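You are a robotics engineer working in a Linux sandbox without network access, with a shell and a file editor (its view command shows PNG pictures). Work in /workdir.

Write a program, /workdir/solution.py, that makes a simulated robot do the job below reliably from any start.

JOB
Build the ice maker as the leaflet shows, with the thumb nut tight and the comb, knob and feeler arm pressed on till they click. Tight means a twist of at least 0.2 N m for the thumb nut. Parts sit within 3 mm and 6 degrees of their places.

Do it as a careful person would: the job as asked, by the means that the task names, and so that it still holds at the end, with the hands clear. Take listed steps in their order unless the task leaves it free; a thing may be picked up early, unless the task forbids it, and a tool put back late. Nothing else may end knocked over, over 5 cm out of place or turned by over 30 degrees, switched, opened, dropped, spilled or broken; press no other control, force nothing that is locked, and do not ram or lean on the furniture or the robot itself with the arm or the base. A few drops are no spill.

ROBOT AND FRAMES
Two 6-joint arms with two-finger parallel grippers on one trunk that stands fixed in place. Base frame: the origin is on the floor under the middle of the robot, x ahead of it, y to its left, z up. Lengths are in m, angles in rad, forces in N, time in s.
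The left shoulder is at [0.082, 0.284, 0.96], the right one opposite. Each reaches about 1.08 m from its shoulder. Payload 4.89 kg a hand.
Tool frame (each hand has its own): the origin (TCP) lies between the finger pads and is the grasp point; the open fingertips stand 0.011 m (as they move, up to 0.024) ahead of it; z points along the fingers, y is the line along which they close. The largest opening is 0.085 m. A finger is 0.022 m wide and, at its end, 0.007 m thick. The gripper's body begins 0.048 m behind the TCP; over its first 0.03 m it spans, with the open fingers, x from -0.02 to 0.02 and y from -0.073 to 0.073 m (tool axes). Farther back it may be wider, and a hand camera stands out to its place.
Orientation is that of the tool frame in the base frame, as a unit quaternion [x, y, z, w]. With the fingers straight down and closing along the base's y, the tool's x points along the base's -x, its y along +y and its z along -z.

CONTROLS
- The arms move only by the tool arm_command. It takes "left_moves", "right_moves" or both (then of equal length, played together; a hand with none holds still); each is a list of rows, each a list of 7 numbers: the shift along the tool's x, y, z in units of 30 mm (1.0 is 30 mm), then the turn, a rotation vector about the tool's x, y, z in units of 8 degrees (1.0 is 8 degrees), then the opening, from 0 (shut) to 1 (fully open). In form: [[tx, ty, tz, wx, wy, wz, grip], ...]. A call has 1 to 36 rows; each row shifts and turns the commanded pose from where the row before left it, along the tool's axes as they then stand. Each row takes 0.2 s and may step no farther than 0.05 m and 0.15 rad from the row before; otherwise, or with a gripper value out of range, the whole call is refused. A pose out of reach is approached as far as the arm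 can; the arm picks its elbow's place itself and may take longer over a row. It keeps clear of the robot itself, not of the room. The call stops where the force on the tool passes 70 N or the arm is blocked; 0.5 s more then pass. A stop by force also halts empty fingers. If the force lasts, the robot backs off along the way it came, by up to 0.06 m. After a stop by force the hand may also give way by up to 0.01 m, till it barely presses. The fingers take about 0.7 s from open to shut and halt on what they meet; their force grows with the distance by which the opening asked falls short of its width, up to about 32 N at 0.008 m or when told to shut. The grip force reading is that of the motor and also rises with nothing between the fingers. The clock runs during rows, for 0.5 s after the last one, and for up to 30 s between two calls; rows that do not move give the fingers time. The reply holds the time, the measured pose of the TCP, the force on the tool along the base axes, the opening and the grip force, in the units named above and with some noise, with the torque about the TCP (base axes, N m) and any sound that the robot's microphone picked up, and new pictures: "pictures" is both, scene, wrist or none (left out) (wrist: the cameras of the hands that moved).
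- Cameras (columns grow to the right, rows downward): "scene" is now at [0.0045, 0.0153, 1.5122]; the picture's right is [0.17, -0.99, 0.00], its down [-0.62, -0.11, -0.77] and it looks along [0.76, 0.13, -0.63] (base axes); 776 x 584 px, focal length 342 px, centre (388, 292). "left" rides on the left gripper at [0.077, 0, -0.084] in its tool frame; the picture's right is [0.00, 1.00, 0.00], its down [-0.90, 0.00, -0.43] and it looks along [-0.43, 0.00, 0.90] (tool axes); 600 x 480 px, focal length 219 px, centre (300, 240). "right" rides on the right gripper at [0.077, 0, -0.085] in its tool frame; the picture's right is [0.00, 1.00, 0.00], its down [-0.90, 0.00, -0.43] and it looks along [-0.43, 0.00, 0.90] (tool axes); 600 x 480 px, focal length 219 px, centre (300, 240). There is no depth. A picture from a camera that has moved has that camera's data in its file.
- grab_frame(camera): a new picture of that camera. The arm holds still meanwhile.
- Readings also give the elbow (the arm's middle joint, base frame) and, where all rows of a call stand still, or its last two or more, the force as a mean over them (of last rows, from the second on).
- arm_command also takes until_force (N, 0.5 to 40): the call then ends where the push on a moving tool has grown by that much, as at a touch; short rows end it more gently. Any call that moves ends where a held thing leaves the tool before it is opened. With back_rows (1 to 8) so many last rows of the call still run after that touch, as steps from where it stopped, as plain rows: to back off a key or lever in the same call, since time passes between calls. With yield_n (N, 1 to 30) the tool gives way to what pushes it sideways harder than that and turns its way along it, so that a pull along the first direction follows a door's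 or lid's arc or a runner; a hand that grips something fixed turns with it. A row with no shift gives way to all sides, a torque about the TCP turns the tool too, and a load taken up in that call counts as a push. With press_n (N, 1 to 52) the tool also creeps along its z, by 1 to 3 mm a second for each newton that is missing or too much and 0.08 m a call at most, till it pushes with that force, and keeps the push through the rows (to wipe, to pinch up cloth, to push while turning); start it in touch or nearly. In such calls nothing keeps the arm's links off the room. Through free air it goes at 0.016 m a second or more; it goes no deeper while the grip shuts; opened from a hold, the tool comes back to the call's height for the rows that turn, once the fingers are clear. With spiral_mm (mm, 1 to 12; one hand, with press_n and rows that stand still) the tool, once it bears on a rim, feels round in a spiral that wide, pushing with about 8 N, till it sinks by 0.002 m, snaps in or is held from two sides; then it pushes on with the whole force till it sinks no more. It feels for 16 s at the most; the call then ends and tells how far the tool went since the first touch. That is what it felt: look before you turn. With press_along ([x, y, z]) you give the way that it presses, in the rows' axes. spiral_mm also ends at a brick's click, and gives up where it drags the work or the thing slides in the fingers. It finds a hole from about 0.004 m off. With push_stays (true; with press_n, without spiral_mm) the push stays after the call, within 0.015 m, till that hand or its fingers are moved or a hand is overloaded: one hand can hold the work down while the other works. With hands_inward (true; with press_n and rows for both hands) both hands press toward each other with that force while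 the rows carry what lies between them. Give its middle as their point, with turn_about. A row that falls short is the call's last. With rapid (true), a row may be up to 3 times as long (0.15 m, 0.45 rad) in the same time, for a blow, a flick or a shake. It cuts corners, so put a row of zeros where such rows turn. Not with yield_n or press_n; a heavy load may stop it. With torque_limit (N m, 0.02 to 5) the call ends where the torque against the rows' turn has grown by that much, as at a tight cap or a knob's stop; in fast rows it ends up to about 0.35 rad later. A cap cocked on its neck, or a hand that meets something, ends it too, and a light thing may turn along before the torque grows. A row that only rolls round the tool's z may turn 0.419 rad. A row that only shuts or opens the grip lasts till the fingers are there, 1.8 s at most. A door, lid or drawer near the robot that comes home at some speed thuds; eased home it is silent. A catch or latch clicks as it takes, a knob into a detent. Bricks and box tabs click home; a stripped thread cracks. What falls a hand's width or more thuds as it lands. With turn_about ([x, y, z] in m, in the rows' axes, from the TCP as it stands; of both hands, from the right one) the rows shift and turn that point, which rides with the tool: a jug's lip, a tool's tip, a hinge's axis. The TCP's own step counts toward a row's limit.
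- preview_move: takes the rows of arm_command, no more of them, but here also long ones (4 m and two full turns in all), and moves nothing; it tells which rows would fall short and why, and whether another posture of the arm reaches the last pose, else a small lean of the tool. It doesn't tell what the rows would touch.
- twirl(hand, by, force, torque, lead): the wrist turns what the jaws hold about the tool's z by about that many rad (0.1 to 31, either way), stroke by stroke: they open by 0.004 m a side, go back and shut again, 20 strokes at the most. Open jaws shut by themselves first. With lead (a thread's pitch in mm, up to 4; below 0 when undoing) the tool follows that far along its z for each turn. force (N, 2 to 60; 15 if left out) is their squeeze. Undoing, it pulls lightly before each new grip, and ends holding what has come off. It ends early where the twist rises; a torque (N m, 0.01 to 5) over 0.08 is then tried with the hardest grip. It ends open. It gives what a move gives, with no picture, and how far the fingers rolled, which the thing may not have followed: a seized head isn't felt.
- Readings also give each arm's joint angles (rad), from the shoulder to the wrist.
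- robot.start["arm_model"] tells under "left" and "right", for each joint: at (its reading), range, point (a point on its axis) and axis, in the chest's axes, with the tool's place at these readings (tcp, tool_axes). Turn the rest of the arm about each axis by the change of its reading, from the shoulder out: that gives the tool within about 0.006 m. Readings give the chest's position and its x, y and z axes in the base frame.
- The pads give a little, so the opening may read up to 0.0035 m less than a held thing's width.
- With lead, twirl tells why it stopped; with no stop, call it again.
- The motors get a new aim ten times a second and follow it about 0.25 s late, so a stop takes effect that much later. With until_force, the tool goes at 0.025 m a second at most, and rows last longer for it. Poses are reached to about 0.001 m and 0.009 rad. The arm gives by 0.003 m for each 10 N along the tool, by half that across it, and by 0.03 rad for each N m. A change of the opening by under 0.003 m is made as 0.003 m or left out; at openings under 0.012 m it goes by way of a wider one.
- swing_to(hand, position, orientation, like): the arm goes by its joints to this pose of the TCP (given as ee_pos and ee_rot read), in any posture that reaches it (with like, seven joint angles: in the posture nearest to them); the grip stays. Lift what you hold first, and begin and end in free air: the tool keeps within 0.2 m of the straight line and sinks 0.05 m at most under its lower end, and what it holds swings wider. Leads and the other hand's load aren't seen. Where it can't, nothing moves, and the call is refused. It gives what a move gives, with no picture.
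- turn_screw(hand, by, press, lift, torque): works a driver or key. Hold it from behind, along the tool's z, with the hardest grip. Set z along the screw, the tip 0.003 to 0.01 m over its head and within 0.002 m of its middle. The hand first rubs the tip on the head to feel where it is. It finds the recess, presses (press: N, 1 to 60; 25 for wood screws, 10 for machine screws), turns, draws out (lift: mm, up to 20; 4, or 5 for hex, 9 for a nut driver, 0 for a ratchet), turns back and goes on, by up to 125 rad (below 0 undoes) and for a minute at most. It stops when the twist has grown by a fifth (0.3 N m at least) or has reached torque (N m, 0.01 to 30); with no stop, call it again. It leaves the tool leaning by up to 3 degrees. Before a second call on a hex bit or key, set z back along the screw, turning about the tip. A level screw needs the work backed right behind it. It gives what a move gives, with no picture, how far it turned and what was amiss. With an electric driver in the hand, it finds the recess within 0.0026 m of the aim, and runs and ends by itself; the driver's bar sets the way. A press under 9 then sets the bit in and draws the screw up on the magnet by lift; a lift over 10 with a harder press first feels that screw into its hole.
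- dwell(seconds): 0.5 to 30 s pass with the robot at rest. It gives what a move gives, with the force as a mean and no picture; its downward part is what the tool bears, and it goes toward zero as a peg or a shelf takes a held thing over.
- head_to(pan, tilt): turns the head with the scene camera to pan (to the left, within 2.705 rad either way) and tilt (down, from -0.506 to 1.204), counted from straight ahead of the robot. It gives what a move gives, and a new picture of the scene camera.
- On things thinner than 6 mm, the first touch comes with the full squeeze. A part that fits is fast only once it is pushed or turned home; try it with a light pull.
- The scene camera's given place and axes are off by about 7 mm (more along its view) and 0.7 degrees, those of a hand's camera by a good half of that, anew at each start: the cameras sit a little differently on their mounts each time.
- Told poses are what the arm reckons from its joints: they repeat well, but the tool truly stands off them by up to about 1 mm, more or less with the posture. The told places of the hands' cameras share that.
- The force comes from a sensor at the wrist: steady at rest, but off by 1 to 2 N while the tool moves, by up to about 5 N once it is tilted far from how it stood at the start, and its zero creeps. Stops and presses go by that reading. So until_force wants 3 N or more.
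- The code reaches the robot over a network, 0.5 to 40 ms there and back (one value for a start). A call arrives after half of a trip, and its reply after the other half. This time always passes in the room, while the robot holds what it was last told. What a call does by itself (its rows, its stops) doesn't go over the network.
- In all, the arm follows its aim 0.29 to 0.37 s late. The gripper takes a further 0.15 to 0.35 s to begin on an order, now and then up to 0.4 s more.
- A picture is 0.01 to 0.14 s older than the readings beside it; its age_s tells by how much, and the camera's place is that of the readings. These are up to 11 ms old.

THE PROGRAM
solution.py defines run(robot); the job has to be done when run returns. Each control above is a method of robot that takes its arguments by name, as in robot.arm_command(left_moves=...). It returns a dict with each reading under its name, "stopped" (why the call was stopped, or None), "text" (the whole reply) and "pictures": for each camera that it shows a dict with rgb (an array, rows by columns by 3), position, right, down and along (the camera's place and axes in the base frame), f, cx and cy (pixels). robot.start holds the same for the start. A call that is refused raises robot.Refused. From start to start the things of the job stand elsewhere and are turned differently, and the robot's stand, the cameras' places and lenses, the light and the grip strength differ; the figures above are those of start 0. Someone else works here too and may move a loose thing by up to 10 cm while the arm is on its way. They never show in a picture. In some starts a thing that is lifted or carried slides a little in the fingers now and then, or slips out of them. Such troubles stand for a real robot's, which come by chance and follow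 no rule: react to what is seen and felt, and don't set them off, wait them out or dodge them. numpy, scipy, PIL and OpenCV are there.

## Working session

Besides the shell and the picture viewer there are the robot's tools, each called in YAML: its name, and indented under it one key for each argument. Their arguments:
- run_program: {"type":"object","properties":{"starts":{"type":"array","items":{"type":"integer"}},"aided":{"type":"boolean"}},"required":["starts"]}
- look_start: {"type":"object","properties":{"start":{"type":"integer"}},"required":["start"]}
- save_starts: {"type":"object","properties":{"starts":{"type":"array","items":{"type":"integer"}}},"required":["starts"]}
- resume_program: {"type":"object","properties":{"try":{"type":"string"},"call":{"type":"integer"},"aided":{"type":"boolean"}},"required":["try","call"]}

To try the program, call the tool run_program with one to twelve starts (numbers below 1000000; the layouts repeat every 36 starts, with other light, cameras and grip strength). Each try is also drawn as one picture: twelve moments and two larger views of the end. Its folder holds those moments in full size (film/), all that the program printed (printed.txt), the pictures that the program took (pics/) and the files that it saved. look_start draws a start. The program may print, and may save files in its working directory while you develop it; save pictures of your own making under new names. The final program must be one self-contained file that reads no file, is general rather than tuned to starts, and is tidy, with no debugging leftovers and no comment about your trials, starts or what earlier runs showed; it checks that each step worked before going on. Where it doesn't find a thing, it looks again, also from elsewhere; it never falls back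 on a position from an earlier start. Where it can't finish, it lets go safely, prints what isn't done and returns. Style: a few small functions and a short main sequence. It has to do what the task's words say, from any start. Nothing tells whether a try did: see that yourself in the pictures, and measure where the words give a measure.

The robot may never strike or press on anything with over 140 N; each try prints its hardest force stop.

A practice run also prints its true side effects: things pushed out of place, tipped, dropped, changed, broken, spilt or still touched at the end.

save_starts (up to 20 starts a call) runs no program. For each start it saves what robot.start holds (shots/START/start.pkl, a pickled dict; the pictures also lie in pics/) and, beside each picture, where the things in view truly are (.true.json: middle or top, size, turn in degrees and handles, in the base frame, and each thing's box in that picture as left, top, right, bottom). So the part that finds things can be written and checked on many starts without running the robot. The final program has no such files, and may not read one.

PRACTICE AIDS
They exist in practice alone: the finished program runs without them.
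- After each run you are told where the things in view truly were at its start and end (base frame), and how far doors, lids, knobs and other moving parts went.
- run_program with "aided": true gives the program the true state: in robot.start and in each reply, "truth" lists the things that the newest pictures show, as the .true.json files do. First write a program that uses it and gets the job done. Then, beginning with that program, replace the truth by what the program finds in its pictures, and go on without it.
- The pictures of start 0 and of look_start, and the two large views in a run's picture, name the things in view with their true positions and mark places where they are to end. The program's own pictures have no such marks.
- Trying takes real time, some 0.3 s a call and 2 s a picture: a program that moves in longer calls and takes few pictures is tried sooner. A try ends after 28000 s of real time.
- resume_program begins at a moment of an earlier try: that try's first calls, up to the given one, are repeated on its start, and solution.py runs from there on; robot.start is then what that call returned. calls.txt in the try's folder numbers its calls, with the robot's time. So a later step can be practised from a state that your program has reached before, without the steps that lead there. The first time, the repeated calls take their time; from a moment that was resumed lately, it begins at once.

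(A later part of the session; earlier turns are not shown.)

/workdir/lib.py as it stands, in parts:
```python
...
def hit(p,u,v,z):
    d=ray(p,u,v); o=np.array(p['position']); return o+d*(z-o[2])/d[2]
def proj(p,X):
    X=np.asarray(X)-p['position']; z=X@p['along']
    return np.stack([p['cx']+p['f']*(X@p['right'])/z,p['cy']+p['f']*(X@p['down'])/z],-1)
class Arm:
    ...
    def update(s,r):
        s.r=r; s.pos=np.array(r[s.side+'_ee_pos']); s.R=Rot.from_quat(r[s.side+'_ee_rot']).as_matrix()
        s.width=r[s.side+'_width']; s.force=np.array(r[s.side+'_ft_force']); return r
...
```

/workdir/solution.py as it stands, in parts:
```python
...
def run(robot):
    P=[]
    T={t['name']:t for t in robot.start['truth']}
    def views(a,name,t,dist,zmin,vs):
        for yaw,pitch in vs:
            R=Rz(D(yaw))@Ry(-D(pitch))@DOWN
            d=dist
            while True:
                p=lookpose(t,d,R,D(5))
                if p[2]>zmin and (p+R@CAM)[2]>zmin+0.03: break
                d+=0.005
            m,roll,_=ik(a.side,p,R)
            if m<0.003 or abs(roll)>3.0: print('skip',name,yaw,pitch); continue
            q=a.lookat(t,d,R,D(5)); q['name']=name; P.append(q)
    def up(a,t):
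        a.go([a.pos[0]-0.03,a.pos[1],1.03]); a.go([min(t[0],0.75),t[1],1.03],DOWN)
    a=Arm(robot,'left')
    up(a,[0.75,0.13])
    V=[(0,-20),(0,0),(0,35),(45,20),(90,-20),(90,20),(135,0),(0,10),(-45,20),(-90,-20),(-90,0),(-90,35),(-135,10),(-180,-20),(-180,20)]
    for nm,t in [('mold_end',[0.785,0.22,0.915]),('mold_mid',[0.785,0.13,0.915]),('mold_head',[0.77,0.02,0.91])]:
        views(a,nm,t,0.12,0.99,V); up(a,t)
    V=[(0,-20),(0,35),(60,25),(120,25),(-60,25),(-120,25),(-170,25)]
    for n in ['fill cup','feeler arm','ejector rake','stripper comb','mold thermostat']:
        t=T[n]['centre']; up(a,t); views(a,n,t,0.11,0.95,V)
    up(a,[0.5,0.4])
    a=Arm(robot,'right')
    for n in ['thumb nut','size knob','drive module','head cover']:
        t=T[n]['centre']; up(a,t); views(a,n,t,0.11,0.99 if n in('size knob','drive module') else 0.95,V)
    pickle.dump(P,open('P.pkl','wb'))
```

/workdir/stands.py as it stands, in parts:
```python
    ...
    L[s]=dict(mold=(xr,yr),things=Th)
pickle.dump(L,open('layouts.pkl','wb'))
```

run_program:
  starts: [0]
  aided: true

```text
start 0: the program ran to its end; ended at 298 s after 204 calls; force stops 0; side effects: none; picture: runs/005_start0/film.png
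truly, at the start (base frame, m): ejector rake middle [0.716, 0.378, 0.9], turned 158.0 degrees; fill cup middle [0.636, 0.039, 0.908], turned 102.0 degrees; mold thermostat middle [0.841, 0.334, 0.893], turned 44.0 degrees; drive module middle [0.853, -0.094, 0.91], turned 21.0 degrees; head cover middle [0.782, -0.269, 0.905], turned -66.0 degrees; stripper comb middle [0.718, 0.553, 0.893], turned -129.0 degrees; thumb nut middle [0.659, -0.107, 0.893], turned 66.0 degrees; size knob middle [0.76, -0.059, 0.892], turned -51.0 degrees; feeler arm middle [0.663, 0.171, 0.894], turned -92.0 degrees
truly, at the end (base frame, m): ejector rake middle [0.716, 0.378, 0.9], turned 158.0 degrees; fill cup middle [0.636, 0.039, 0.908], turned 102.0 degrees; mold thermostat middle [0.841, 0.334, 0.893], turned 44.0 degrees; drive module middle [0.853, -0.094, 0.91], turned 21.0 degrees; head cover middle [0.782, -0.269, 0.905], turned -66.0 degrees; stripper comb middle [0.718, 0.553, 0.893], turned -129.0 degrees; thumb nut middle [0.659, -0.107, 0.893], turned 66.0 degrees; size knob middle [0.76, -0.059, 0.892], turned -51.0 degrees; feeler arm middle [0.663, 0.171, 0.894], turned -92.0 degrees; snake plant middle [1.06, -0.25, 1.135], turned 90.0 degrees; door switch drawer middle [0.99, -0.561, 0.965], slid to 0.0 (shut 0.0, open 0.11); union drawer middle [0.99, -0.561, 0.908], slid to 0.0 (shut 0.0, open 0.11); ice mold middle [0.774, 0.121, 0.926], turned -90.0 degrees; bread roll middle [0.87, 0.56, 0.908]; hinge cam drawer middle [0.99, -0.64, 0.908], slid to 0.0 (shut 0.0, open 0.11)
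truly, parts that move: sandwich press switch turns from -7 (shut) to 7 (open) degrees: -7 at the start, -7 to -7 on the way, -7 at the end; relay drawer slides from 0 (shut) to 110 (open) mm: 0 at the start, 0 to 0 on the way, 0 at the end; door switch drawer slides from 0 (shut) to 110 (open) mm: 0 at the start, 0 to 0 on the way, 0 at the end; union drawer slides from 0 (shut) to 110 (open) mm: 0 at the start, 0 to 0 on the way, 0 at the end; hinge cam drawer slides from 0 (shut) to 110 (open) mm: 0 at the start, 0 to 0 on the way, 0 at the end
62, 0.902, 0.0, 0.733, 1.347, 1.239, -2.304]
skip mold thermostat -170 25
look [ 0.701 -0.107  0.952] err [-0.3 -0.5 -0.2] [ 0.   -0.08  0.  ] [0.237, 0.763, 0.0, 0.948, 1.372, 1.491, 0.223]
look [ 0.643 -0.107  0.956] err [ 0.2  0.4 -0.1] [-0.36  0.09 -0.01] [0.363, 0.356, 0.0, 1.936, 2.871, 1.77, 0.302]
look [ 0.66  -0.105  0.95 ] err [0.3 0.2 0. ] [ 0.37 -0.02  0.23] [0.166, 0.37, 0.0, 1.78, 2.445, 1.243, -0.829]
look [ 0.658 -0.105  0.95 ] err [-0.5  0.   0.8] [ 0.05  0.16 -0.06] [0.14, 0.515, 0.0, 1.426, 1.77, 1.169, -1.991]
look [ 0.66  -0.109  0.95 ] err [-2.1  2.7 -0.6] [45.88 -0.4  99.1 ] [0.272, 0.735, 0.0, 0.998, 1.299, 1.543, -3.061]
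look [ 0.658 -0.109  0.95 ] err [-0.3  3.7 -0.5] [20.45 -0.18 44.88] [0.274, 0.737, 0.0, 0.998, 1.299, 1.541, -3.06]
skip thumb nut -170 25
skip size knob 0 -20
look [ 0.682 -0.059  0.997] err [-53.8 -43.5  33.5] [ 83.7    0.19 145.39] [0.295, 0.644, 0.0, 0.946, 1.155, 1.552, -3.061]
look [ 0.74  -0.094  0.991] err [ 0.7  0.7 -0.3] [ 0.11  0.17 -0.4 ] [0.162, 0.496, 0.0, 1.47, 2.251, 1.241, -0.843]
look [ 0.78  -0.094  0.991] err [-0.1 -0.8 -0.6] [ 0.07 -0.1   0.1 ] [0.131, 0.805, 0.0, 0.836, 1.463, 1.169, -1.997]
look [ 0.74  -0.024  0.991] err [-0.3 -0.3  0.1] [0.39 0.41 0.23] [0.485, 0.768, 0.0, 0.944, 1.723, 2.0, 1.534]
skip size knob -120 25
skip size knob -170 25
skip drive module 0 -20
look [ 0.804 -0.094  0.995] err [ 0.4 -0.4 -0.4] [ 0.07  0.2  -0.14] [0.297, 0.599, 0.0, 1.428, 2.613, 1.74, 0.244]
look [ 0.842 -0.114  0.992] err [-0.5 -0.1  0.8] [ 0.24 -0.36  0.03] [0.112, 0.698, 0.0, 1.134, 2.11, 1.22, -0.885]
skip drive module 120 25
look [ 0.842 -0.074  0.992] err [-0.3  0.  -0.4] [ 0.07 -0.1   0.1 ] [0.379, 0.958, 0.0, 0.614, 1.637, 2.004, 1.414]
skip drive module -120 25
skip drive module -170 25
look [ 0.824 -0.269  0.954] err [ 0.4  0.1 -0.1] [0.34 0.15 0.06] [0.021, 1.04, 0.0, 0.424, 1.115, 1.569, 0.021]
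look [ 0.782 -0.269  0.956] err [-0.5  0.4  0.1] [ 0.   -0.02  0.  ] [0.03, 0.478, 0.0, 1.752, 2.84, 1.588, 0.024]
look [ 0.788 -0.258  0.952] err [-0.2 -0.4 -0.4] [-0.03 -0.36 -0.01] [-0.093, 0.538, 0.0, 1.494, 2.227, 1.173, -1.101]
look [ 0.776 -0.258  0.952] err [-0.1  0.1  0.2] [-0.43 -0.07  0.21] [-0.079, 0.721, 0.0, 1.061, 1.515, 1.218, -2.218]
look [ 0.788 -0.28   0.952] err [0.7 0.1 0.7] [-0.44 -0.22 -0.05] [0.138, 0.607, 0.0, 1.37, 2.161, 1.974, 1.145]
look [ 0.776 -0.28   0.952] err [-0.9 -0.3  0.3] [ 0.14 -0.05  0.38] [0.12, 0.799, 0.0, 0.92, 1.443, 1.915, 2.271]
skip head cover -170 25
```

```bash
cd /workdir; cat > sheet.py <<'EOF'
from lib import *
import sys
def crop(p,t,half,size=500):
    uv=proj(p,t); d=(np.array(t)-p['position'])@p['along']; h=half*p['f']/d; k=size/2/h
    M=np.array([[k,0,size/2-k*uv[0]],[0,k,size/2-k*uv[1]]])
    return cv2.warpAffine(p['rgb'][...,::-1],M,(size,size),flags=cv2.INTER_CUBIC)[::-1,::-1].copy()
def tile(ims,n):
    ims=list(ims)
    while len(ims)%n: ims.append(0*ims[0])
    return np.vstack([np.hstack(ims[i:i+n]) for i in range(0,len(ims),n)])
def gam(im,g=0.7): return (255*(im/255.)**g).astype(np.uint8)
if __name__=='__main__':
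    P=pickle.load(open('runs/005_start0/P.pkl','rb'))
    T={n:t['centre'] for n,t in pickle.load(open('layouts.pkl','rb'))[0]['things'].items()}
    T.update(dict([('mold_end',[0.785,0.22,0.915]),('mold_mid',[0.785,0.13,0.915]),('mold_head',[0.77,0.02,0.92])]))
    H={'mold_end':.055,'mold_mid':.11,'mold_head':.08,'fill cup':.045,'feeler arm':.09,'ejector rake':.11,'stripper comb':.09,'mold thermostat':.02,'thumb nut':.022,'size knob':.022,'drive module':.045,'head cover':.075}
    for n in T:
        ims=[]
        for i,p in enumerate(P):
            if p['name']==n:
                im=gam(crop(p,T[n],H[n])); cv2.putText(im,str(i),(5,25),0,0.8,(0,255,255),2); ims.append(im)
        cv2.imwrite('v/%s.jpg'%n.replace(' ','_'),tile(ims,4 if len(ims)>6 else 3)); print(n,len(ims))
EOF
python3 sheet.py
```

```text
ejector rake 6
fill cup 7
mold thermostat 5
drive module 3
head cover 6
stripper comb 7
thumb nut 6
size knob 4
feeler arm 7
mold_end 12
mold_mid 13
mold_head 12
```

View /workdir/v/mold_end.jpg

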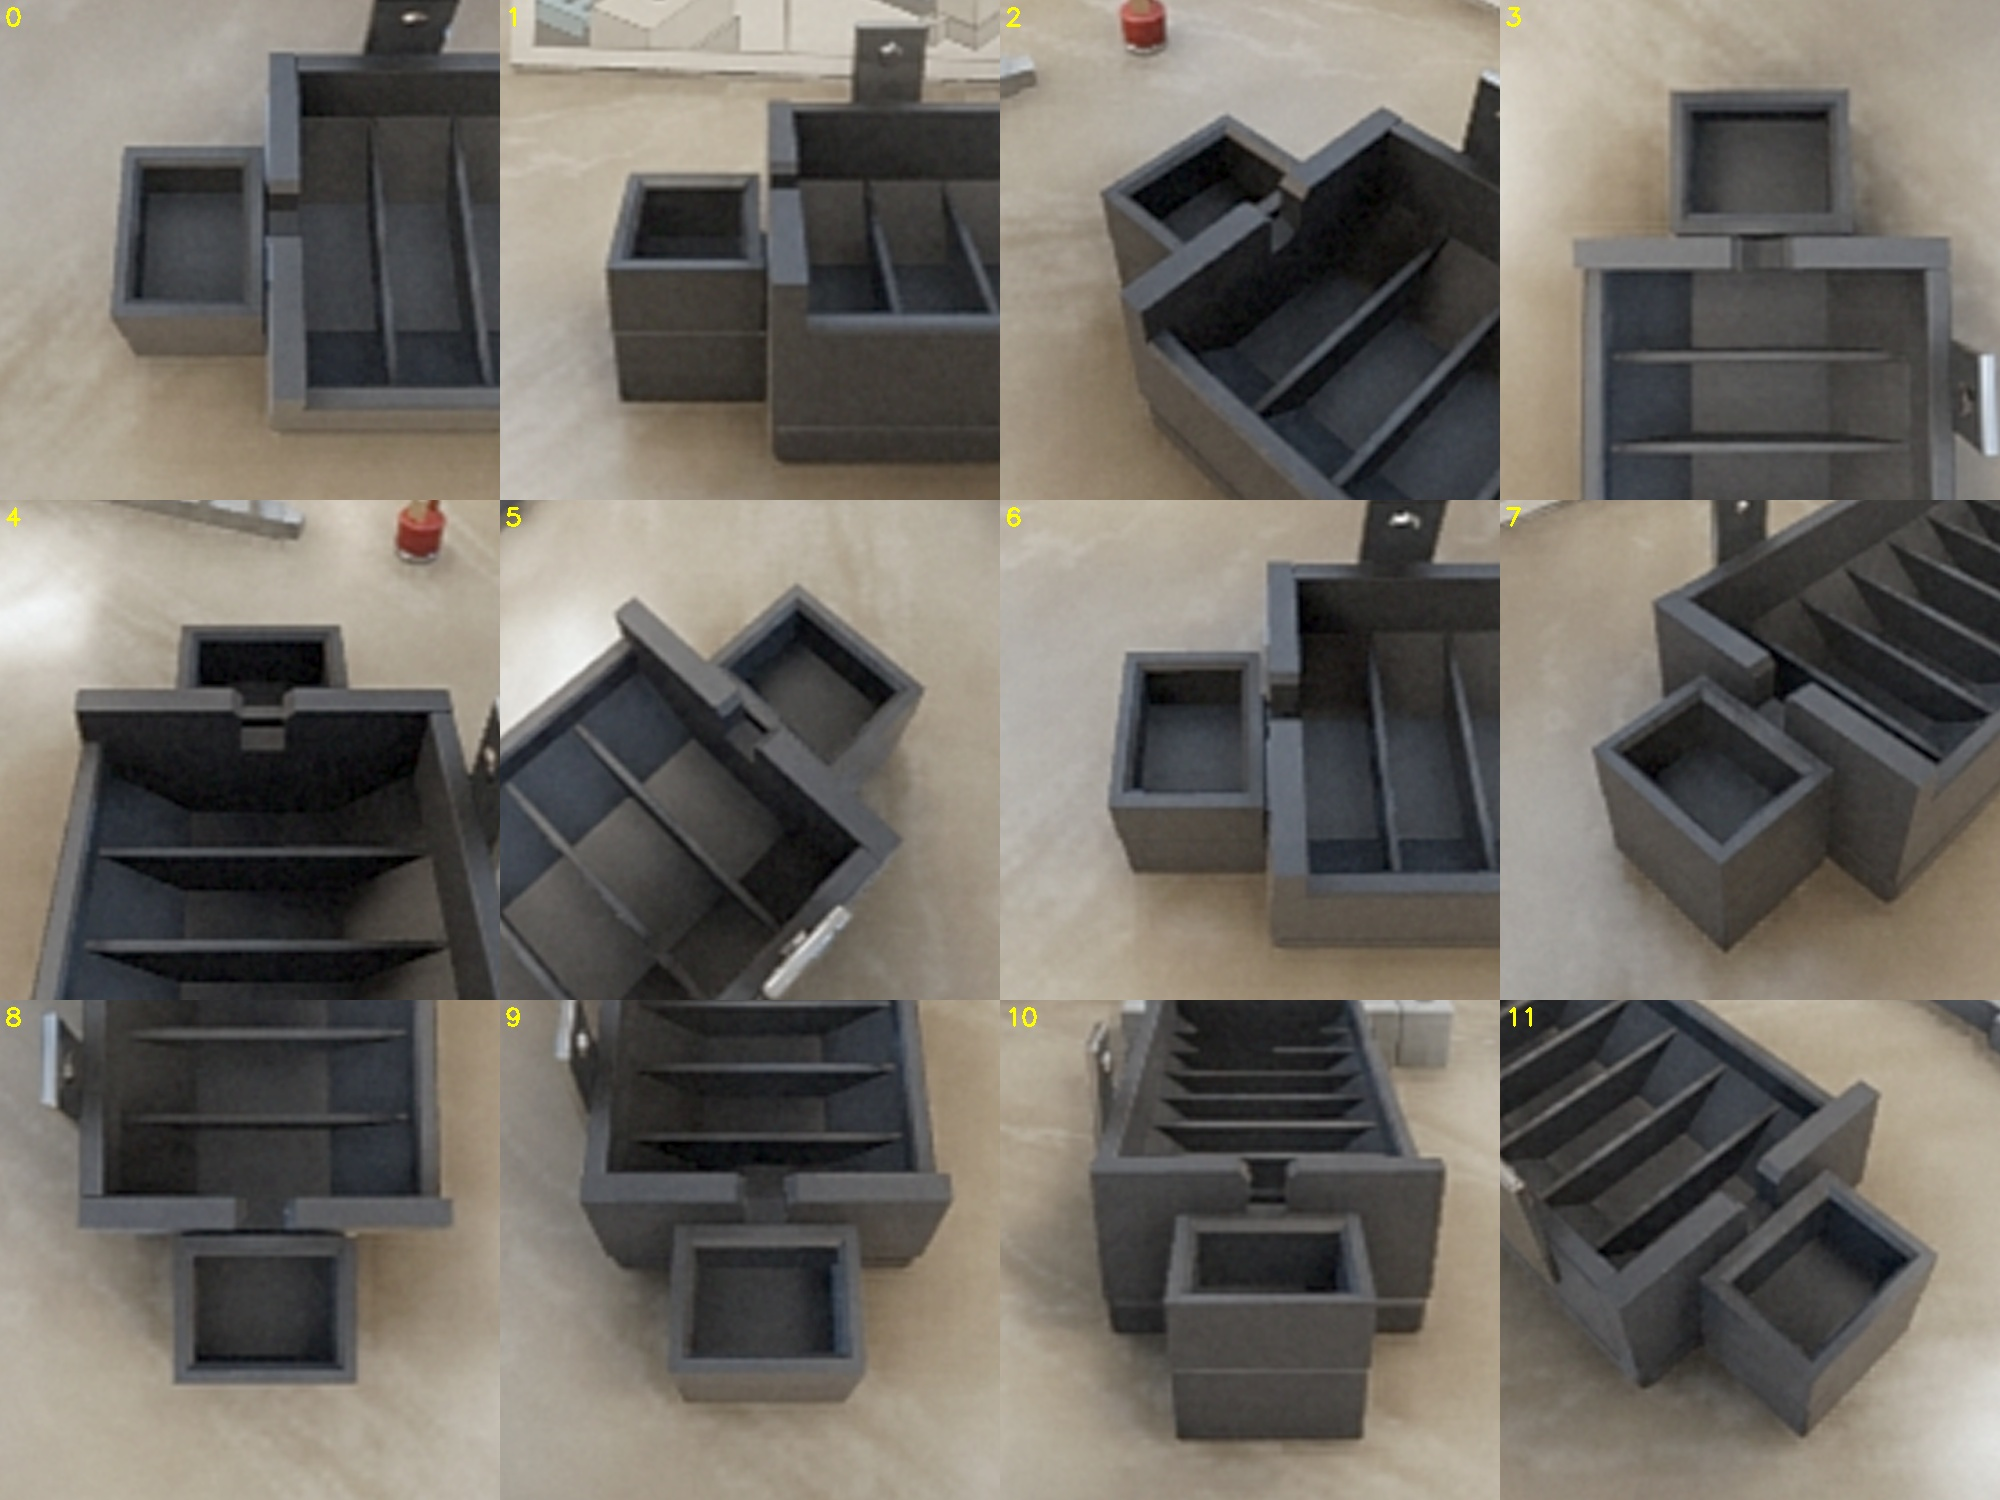

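View /workdir/v/mold_head.jpg

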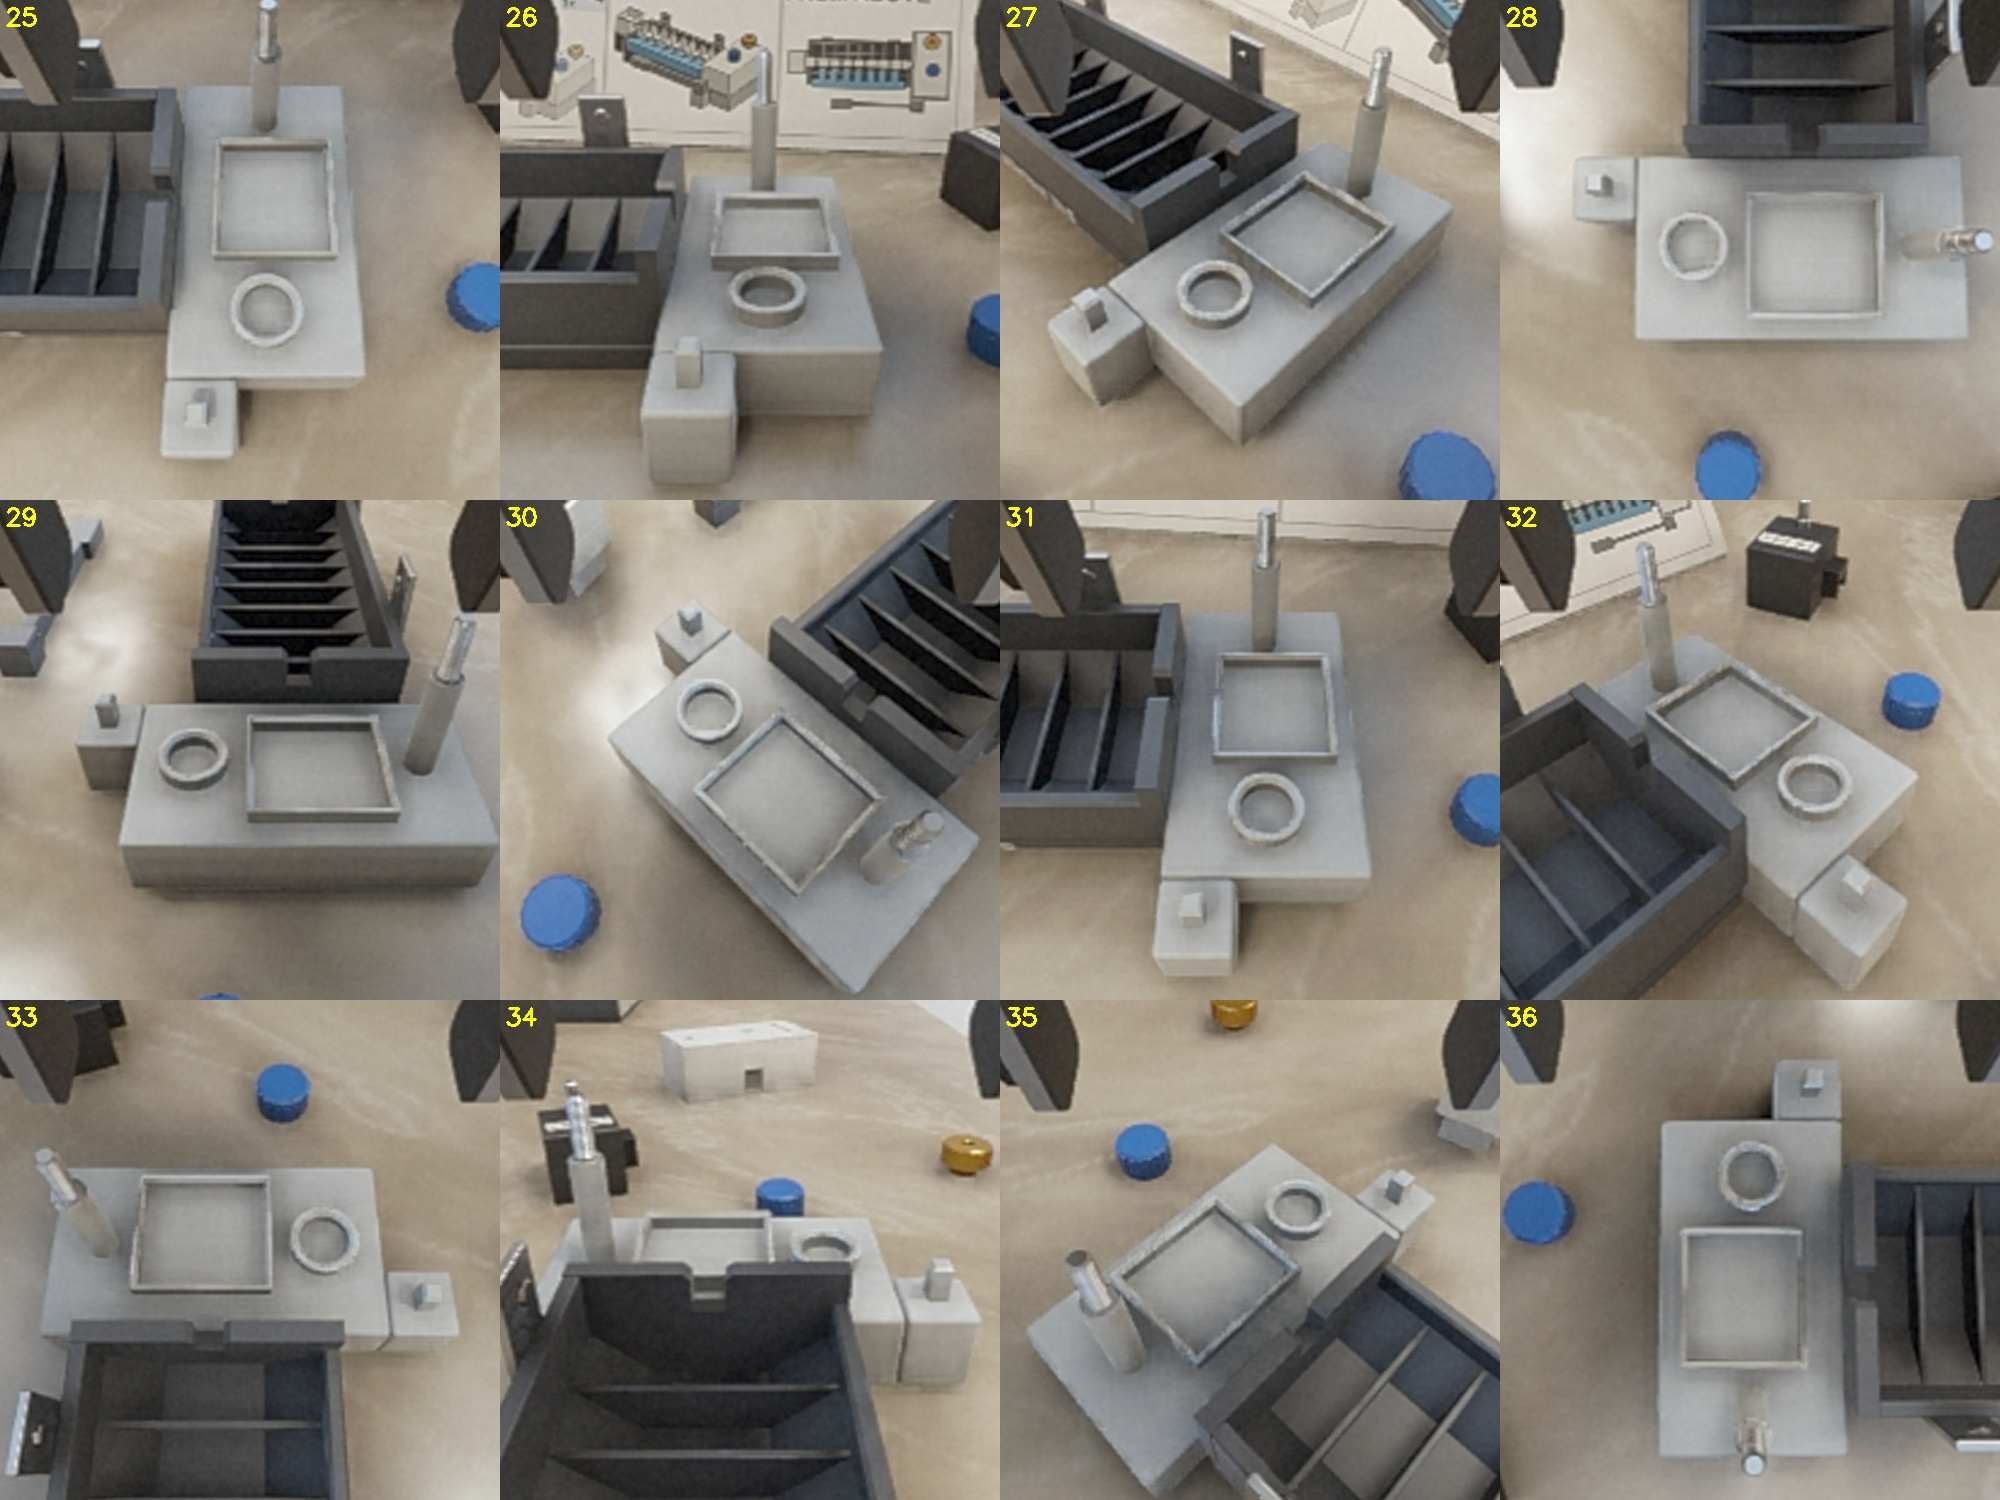

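View /workdir/v/fill_cup.jpg

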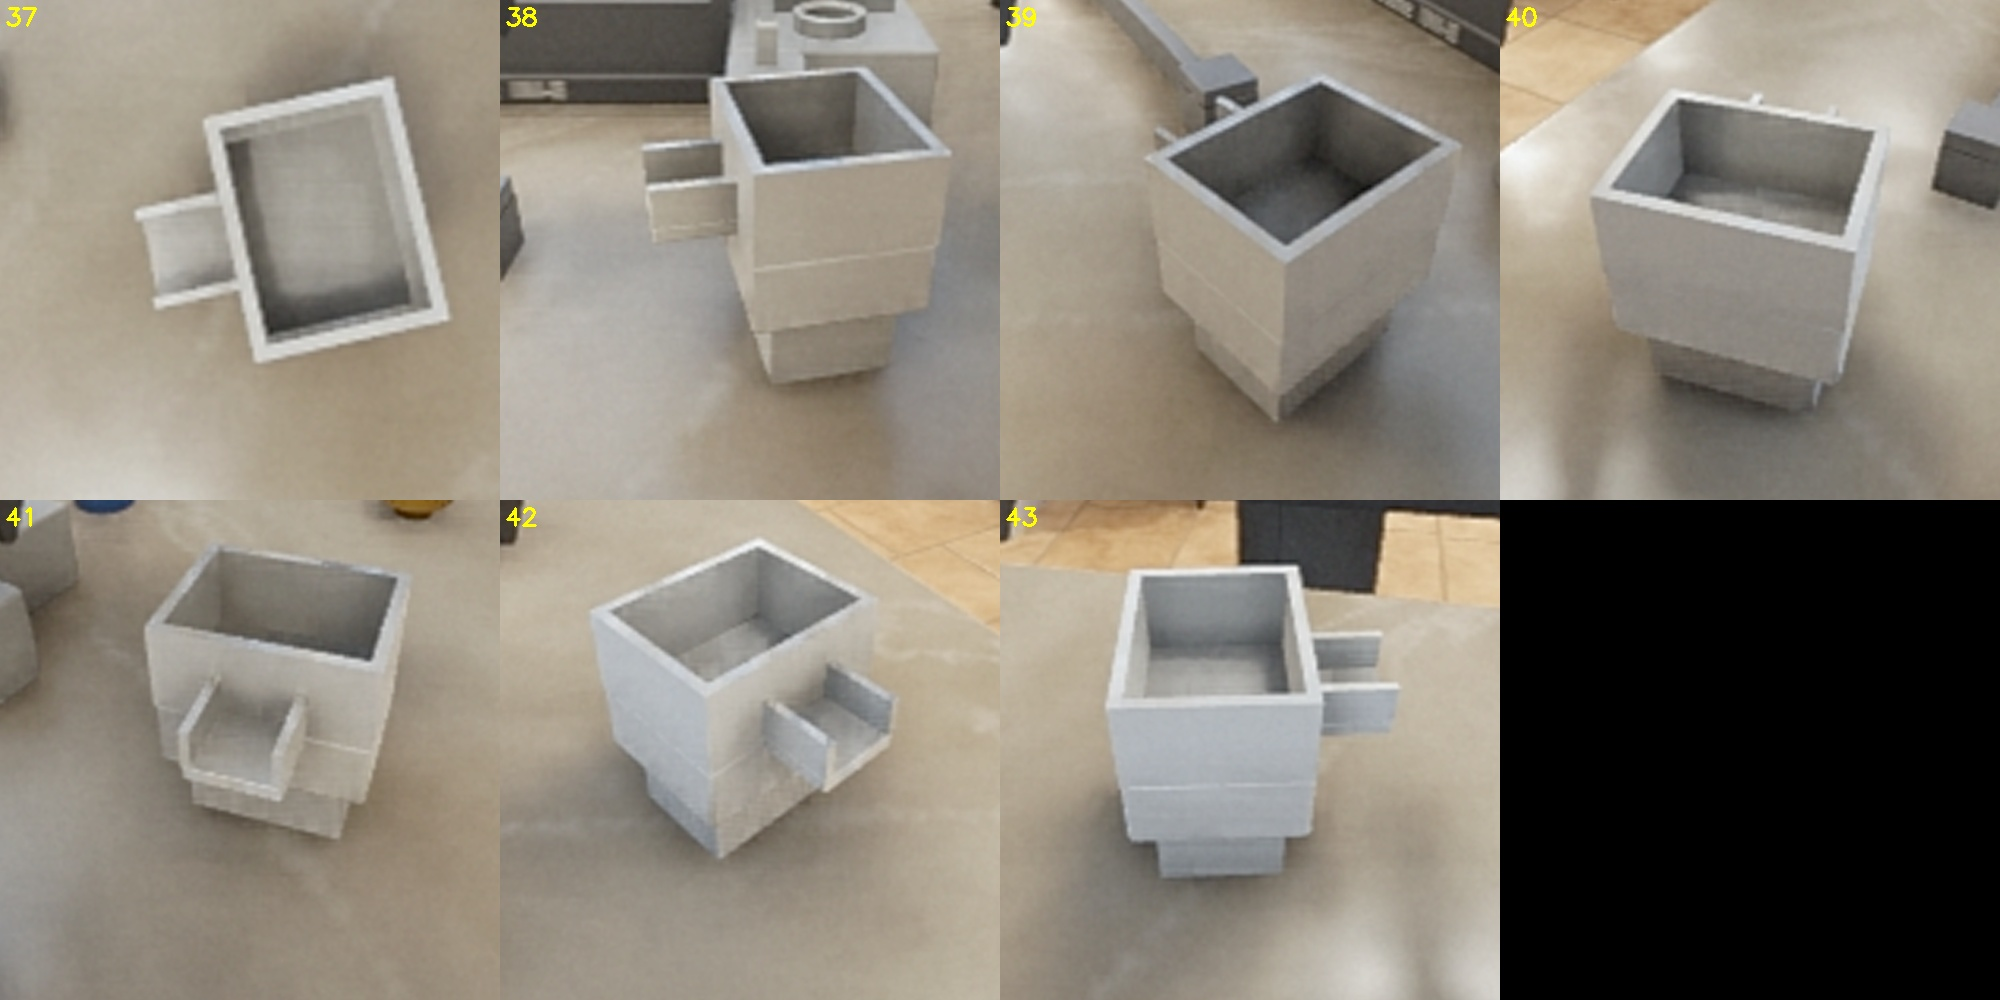

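View /workdir/v/ejector_rake.jpg

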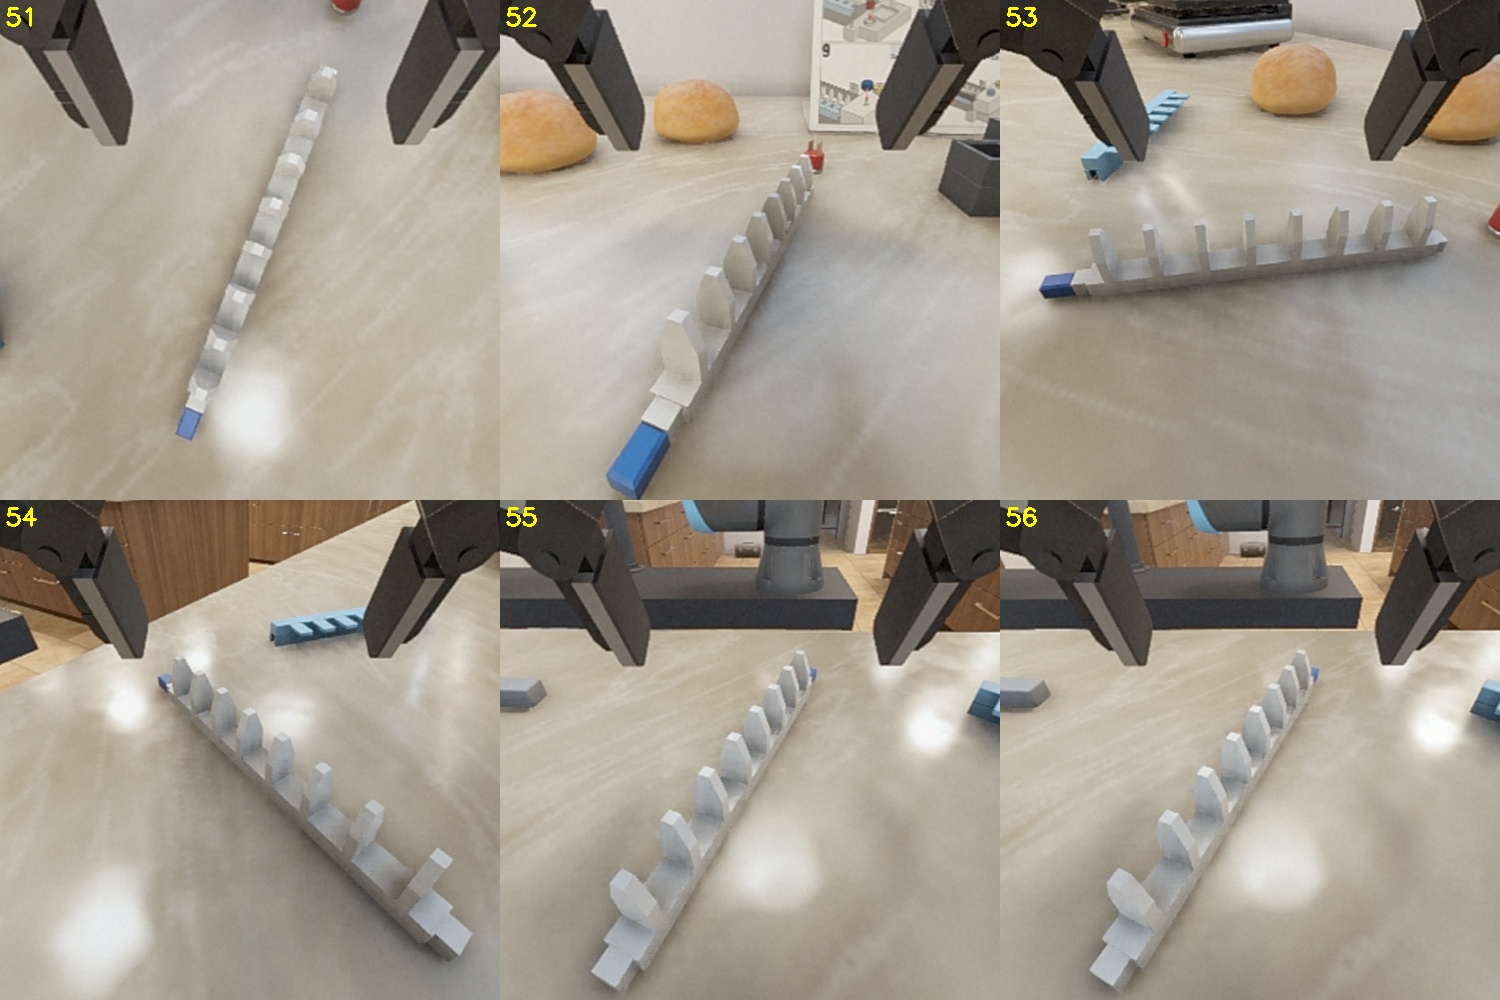

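```bash
cd /workdir; python3 - <<'EOF'
from sheet import *
P=pickle.load(open('runs/005_start0/P.pkl','rb'))
T={n:t['centre'] for n,t in pickle.load(open('layouts.pkl','rb'))[0]['things'].items()}
H={'feeler arm':.09,'stripper comb':.09,'mold thermostat':.02,'thumb nut':.022,'size knob':.022,'drive module':.04,'head cover':.075}
for f,ns,sz,k in [('s1',['mold thermostat','thumb nut','size knob'],300,5),('s2',['drive module','head cover'],480,3),('s3',['feeler arm','stripper comb'],480,4)]:
    ims=[]
    for n in ns:
        for i,p in enumerate(P):
            if p['name']==n and i not in (50,63):
                im=gam(crop(p,T[n],H[n],sz)); cv2.putText(im,str(i),(5,25),0,0.8,(0,255,255),2); ims.append(im)
    cv2.imwrite(f'v/{f}.jpg',tile(ims,k))
EOF
```

```text
(no output)
```

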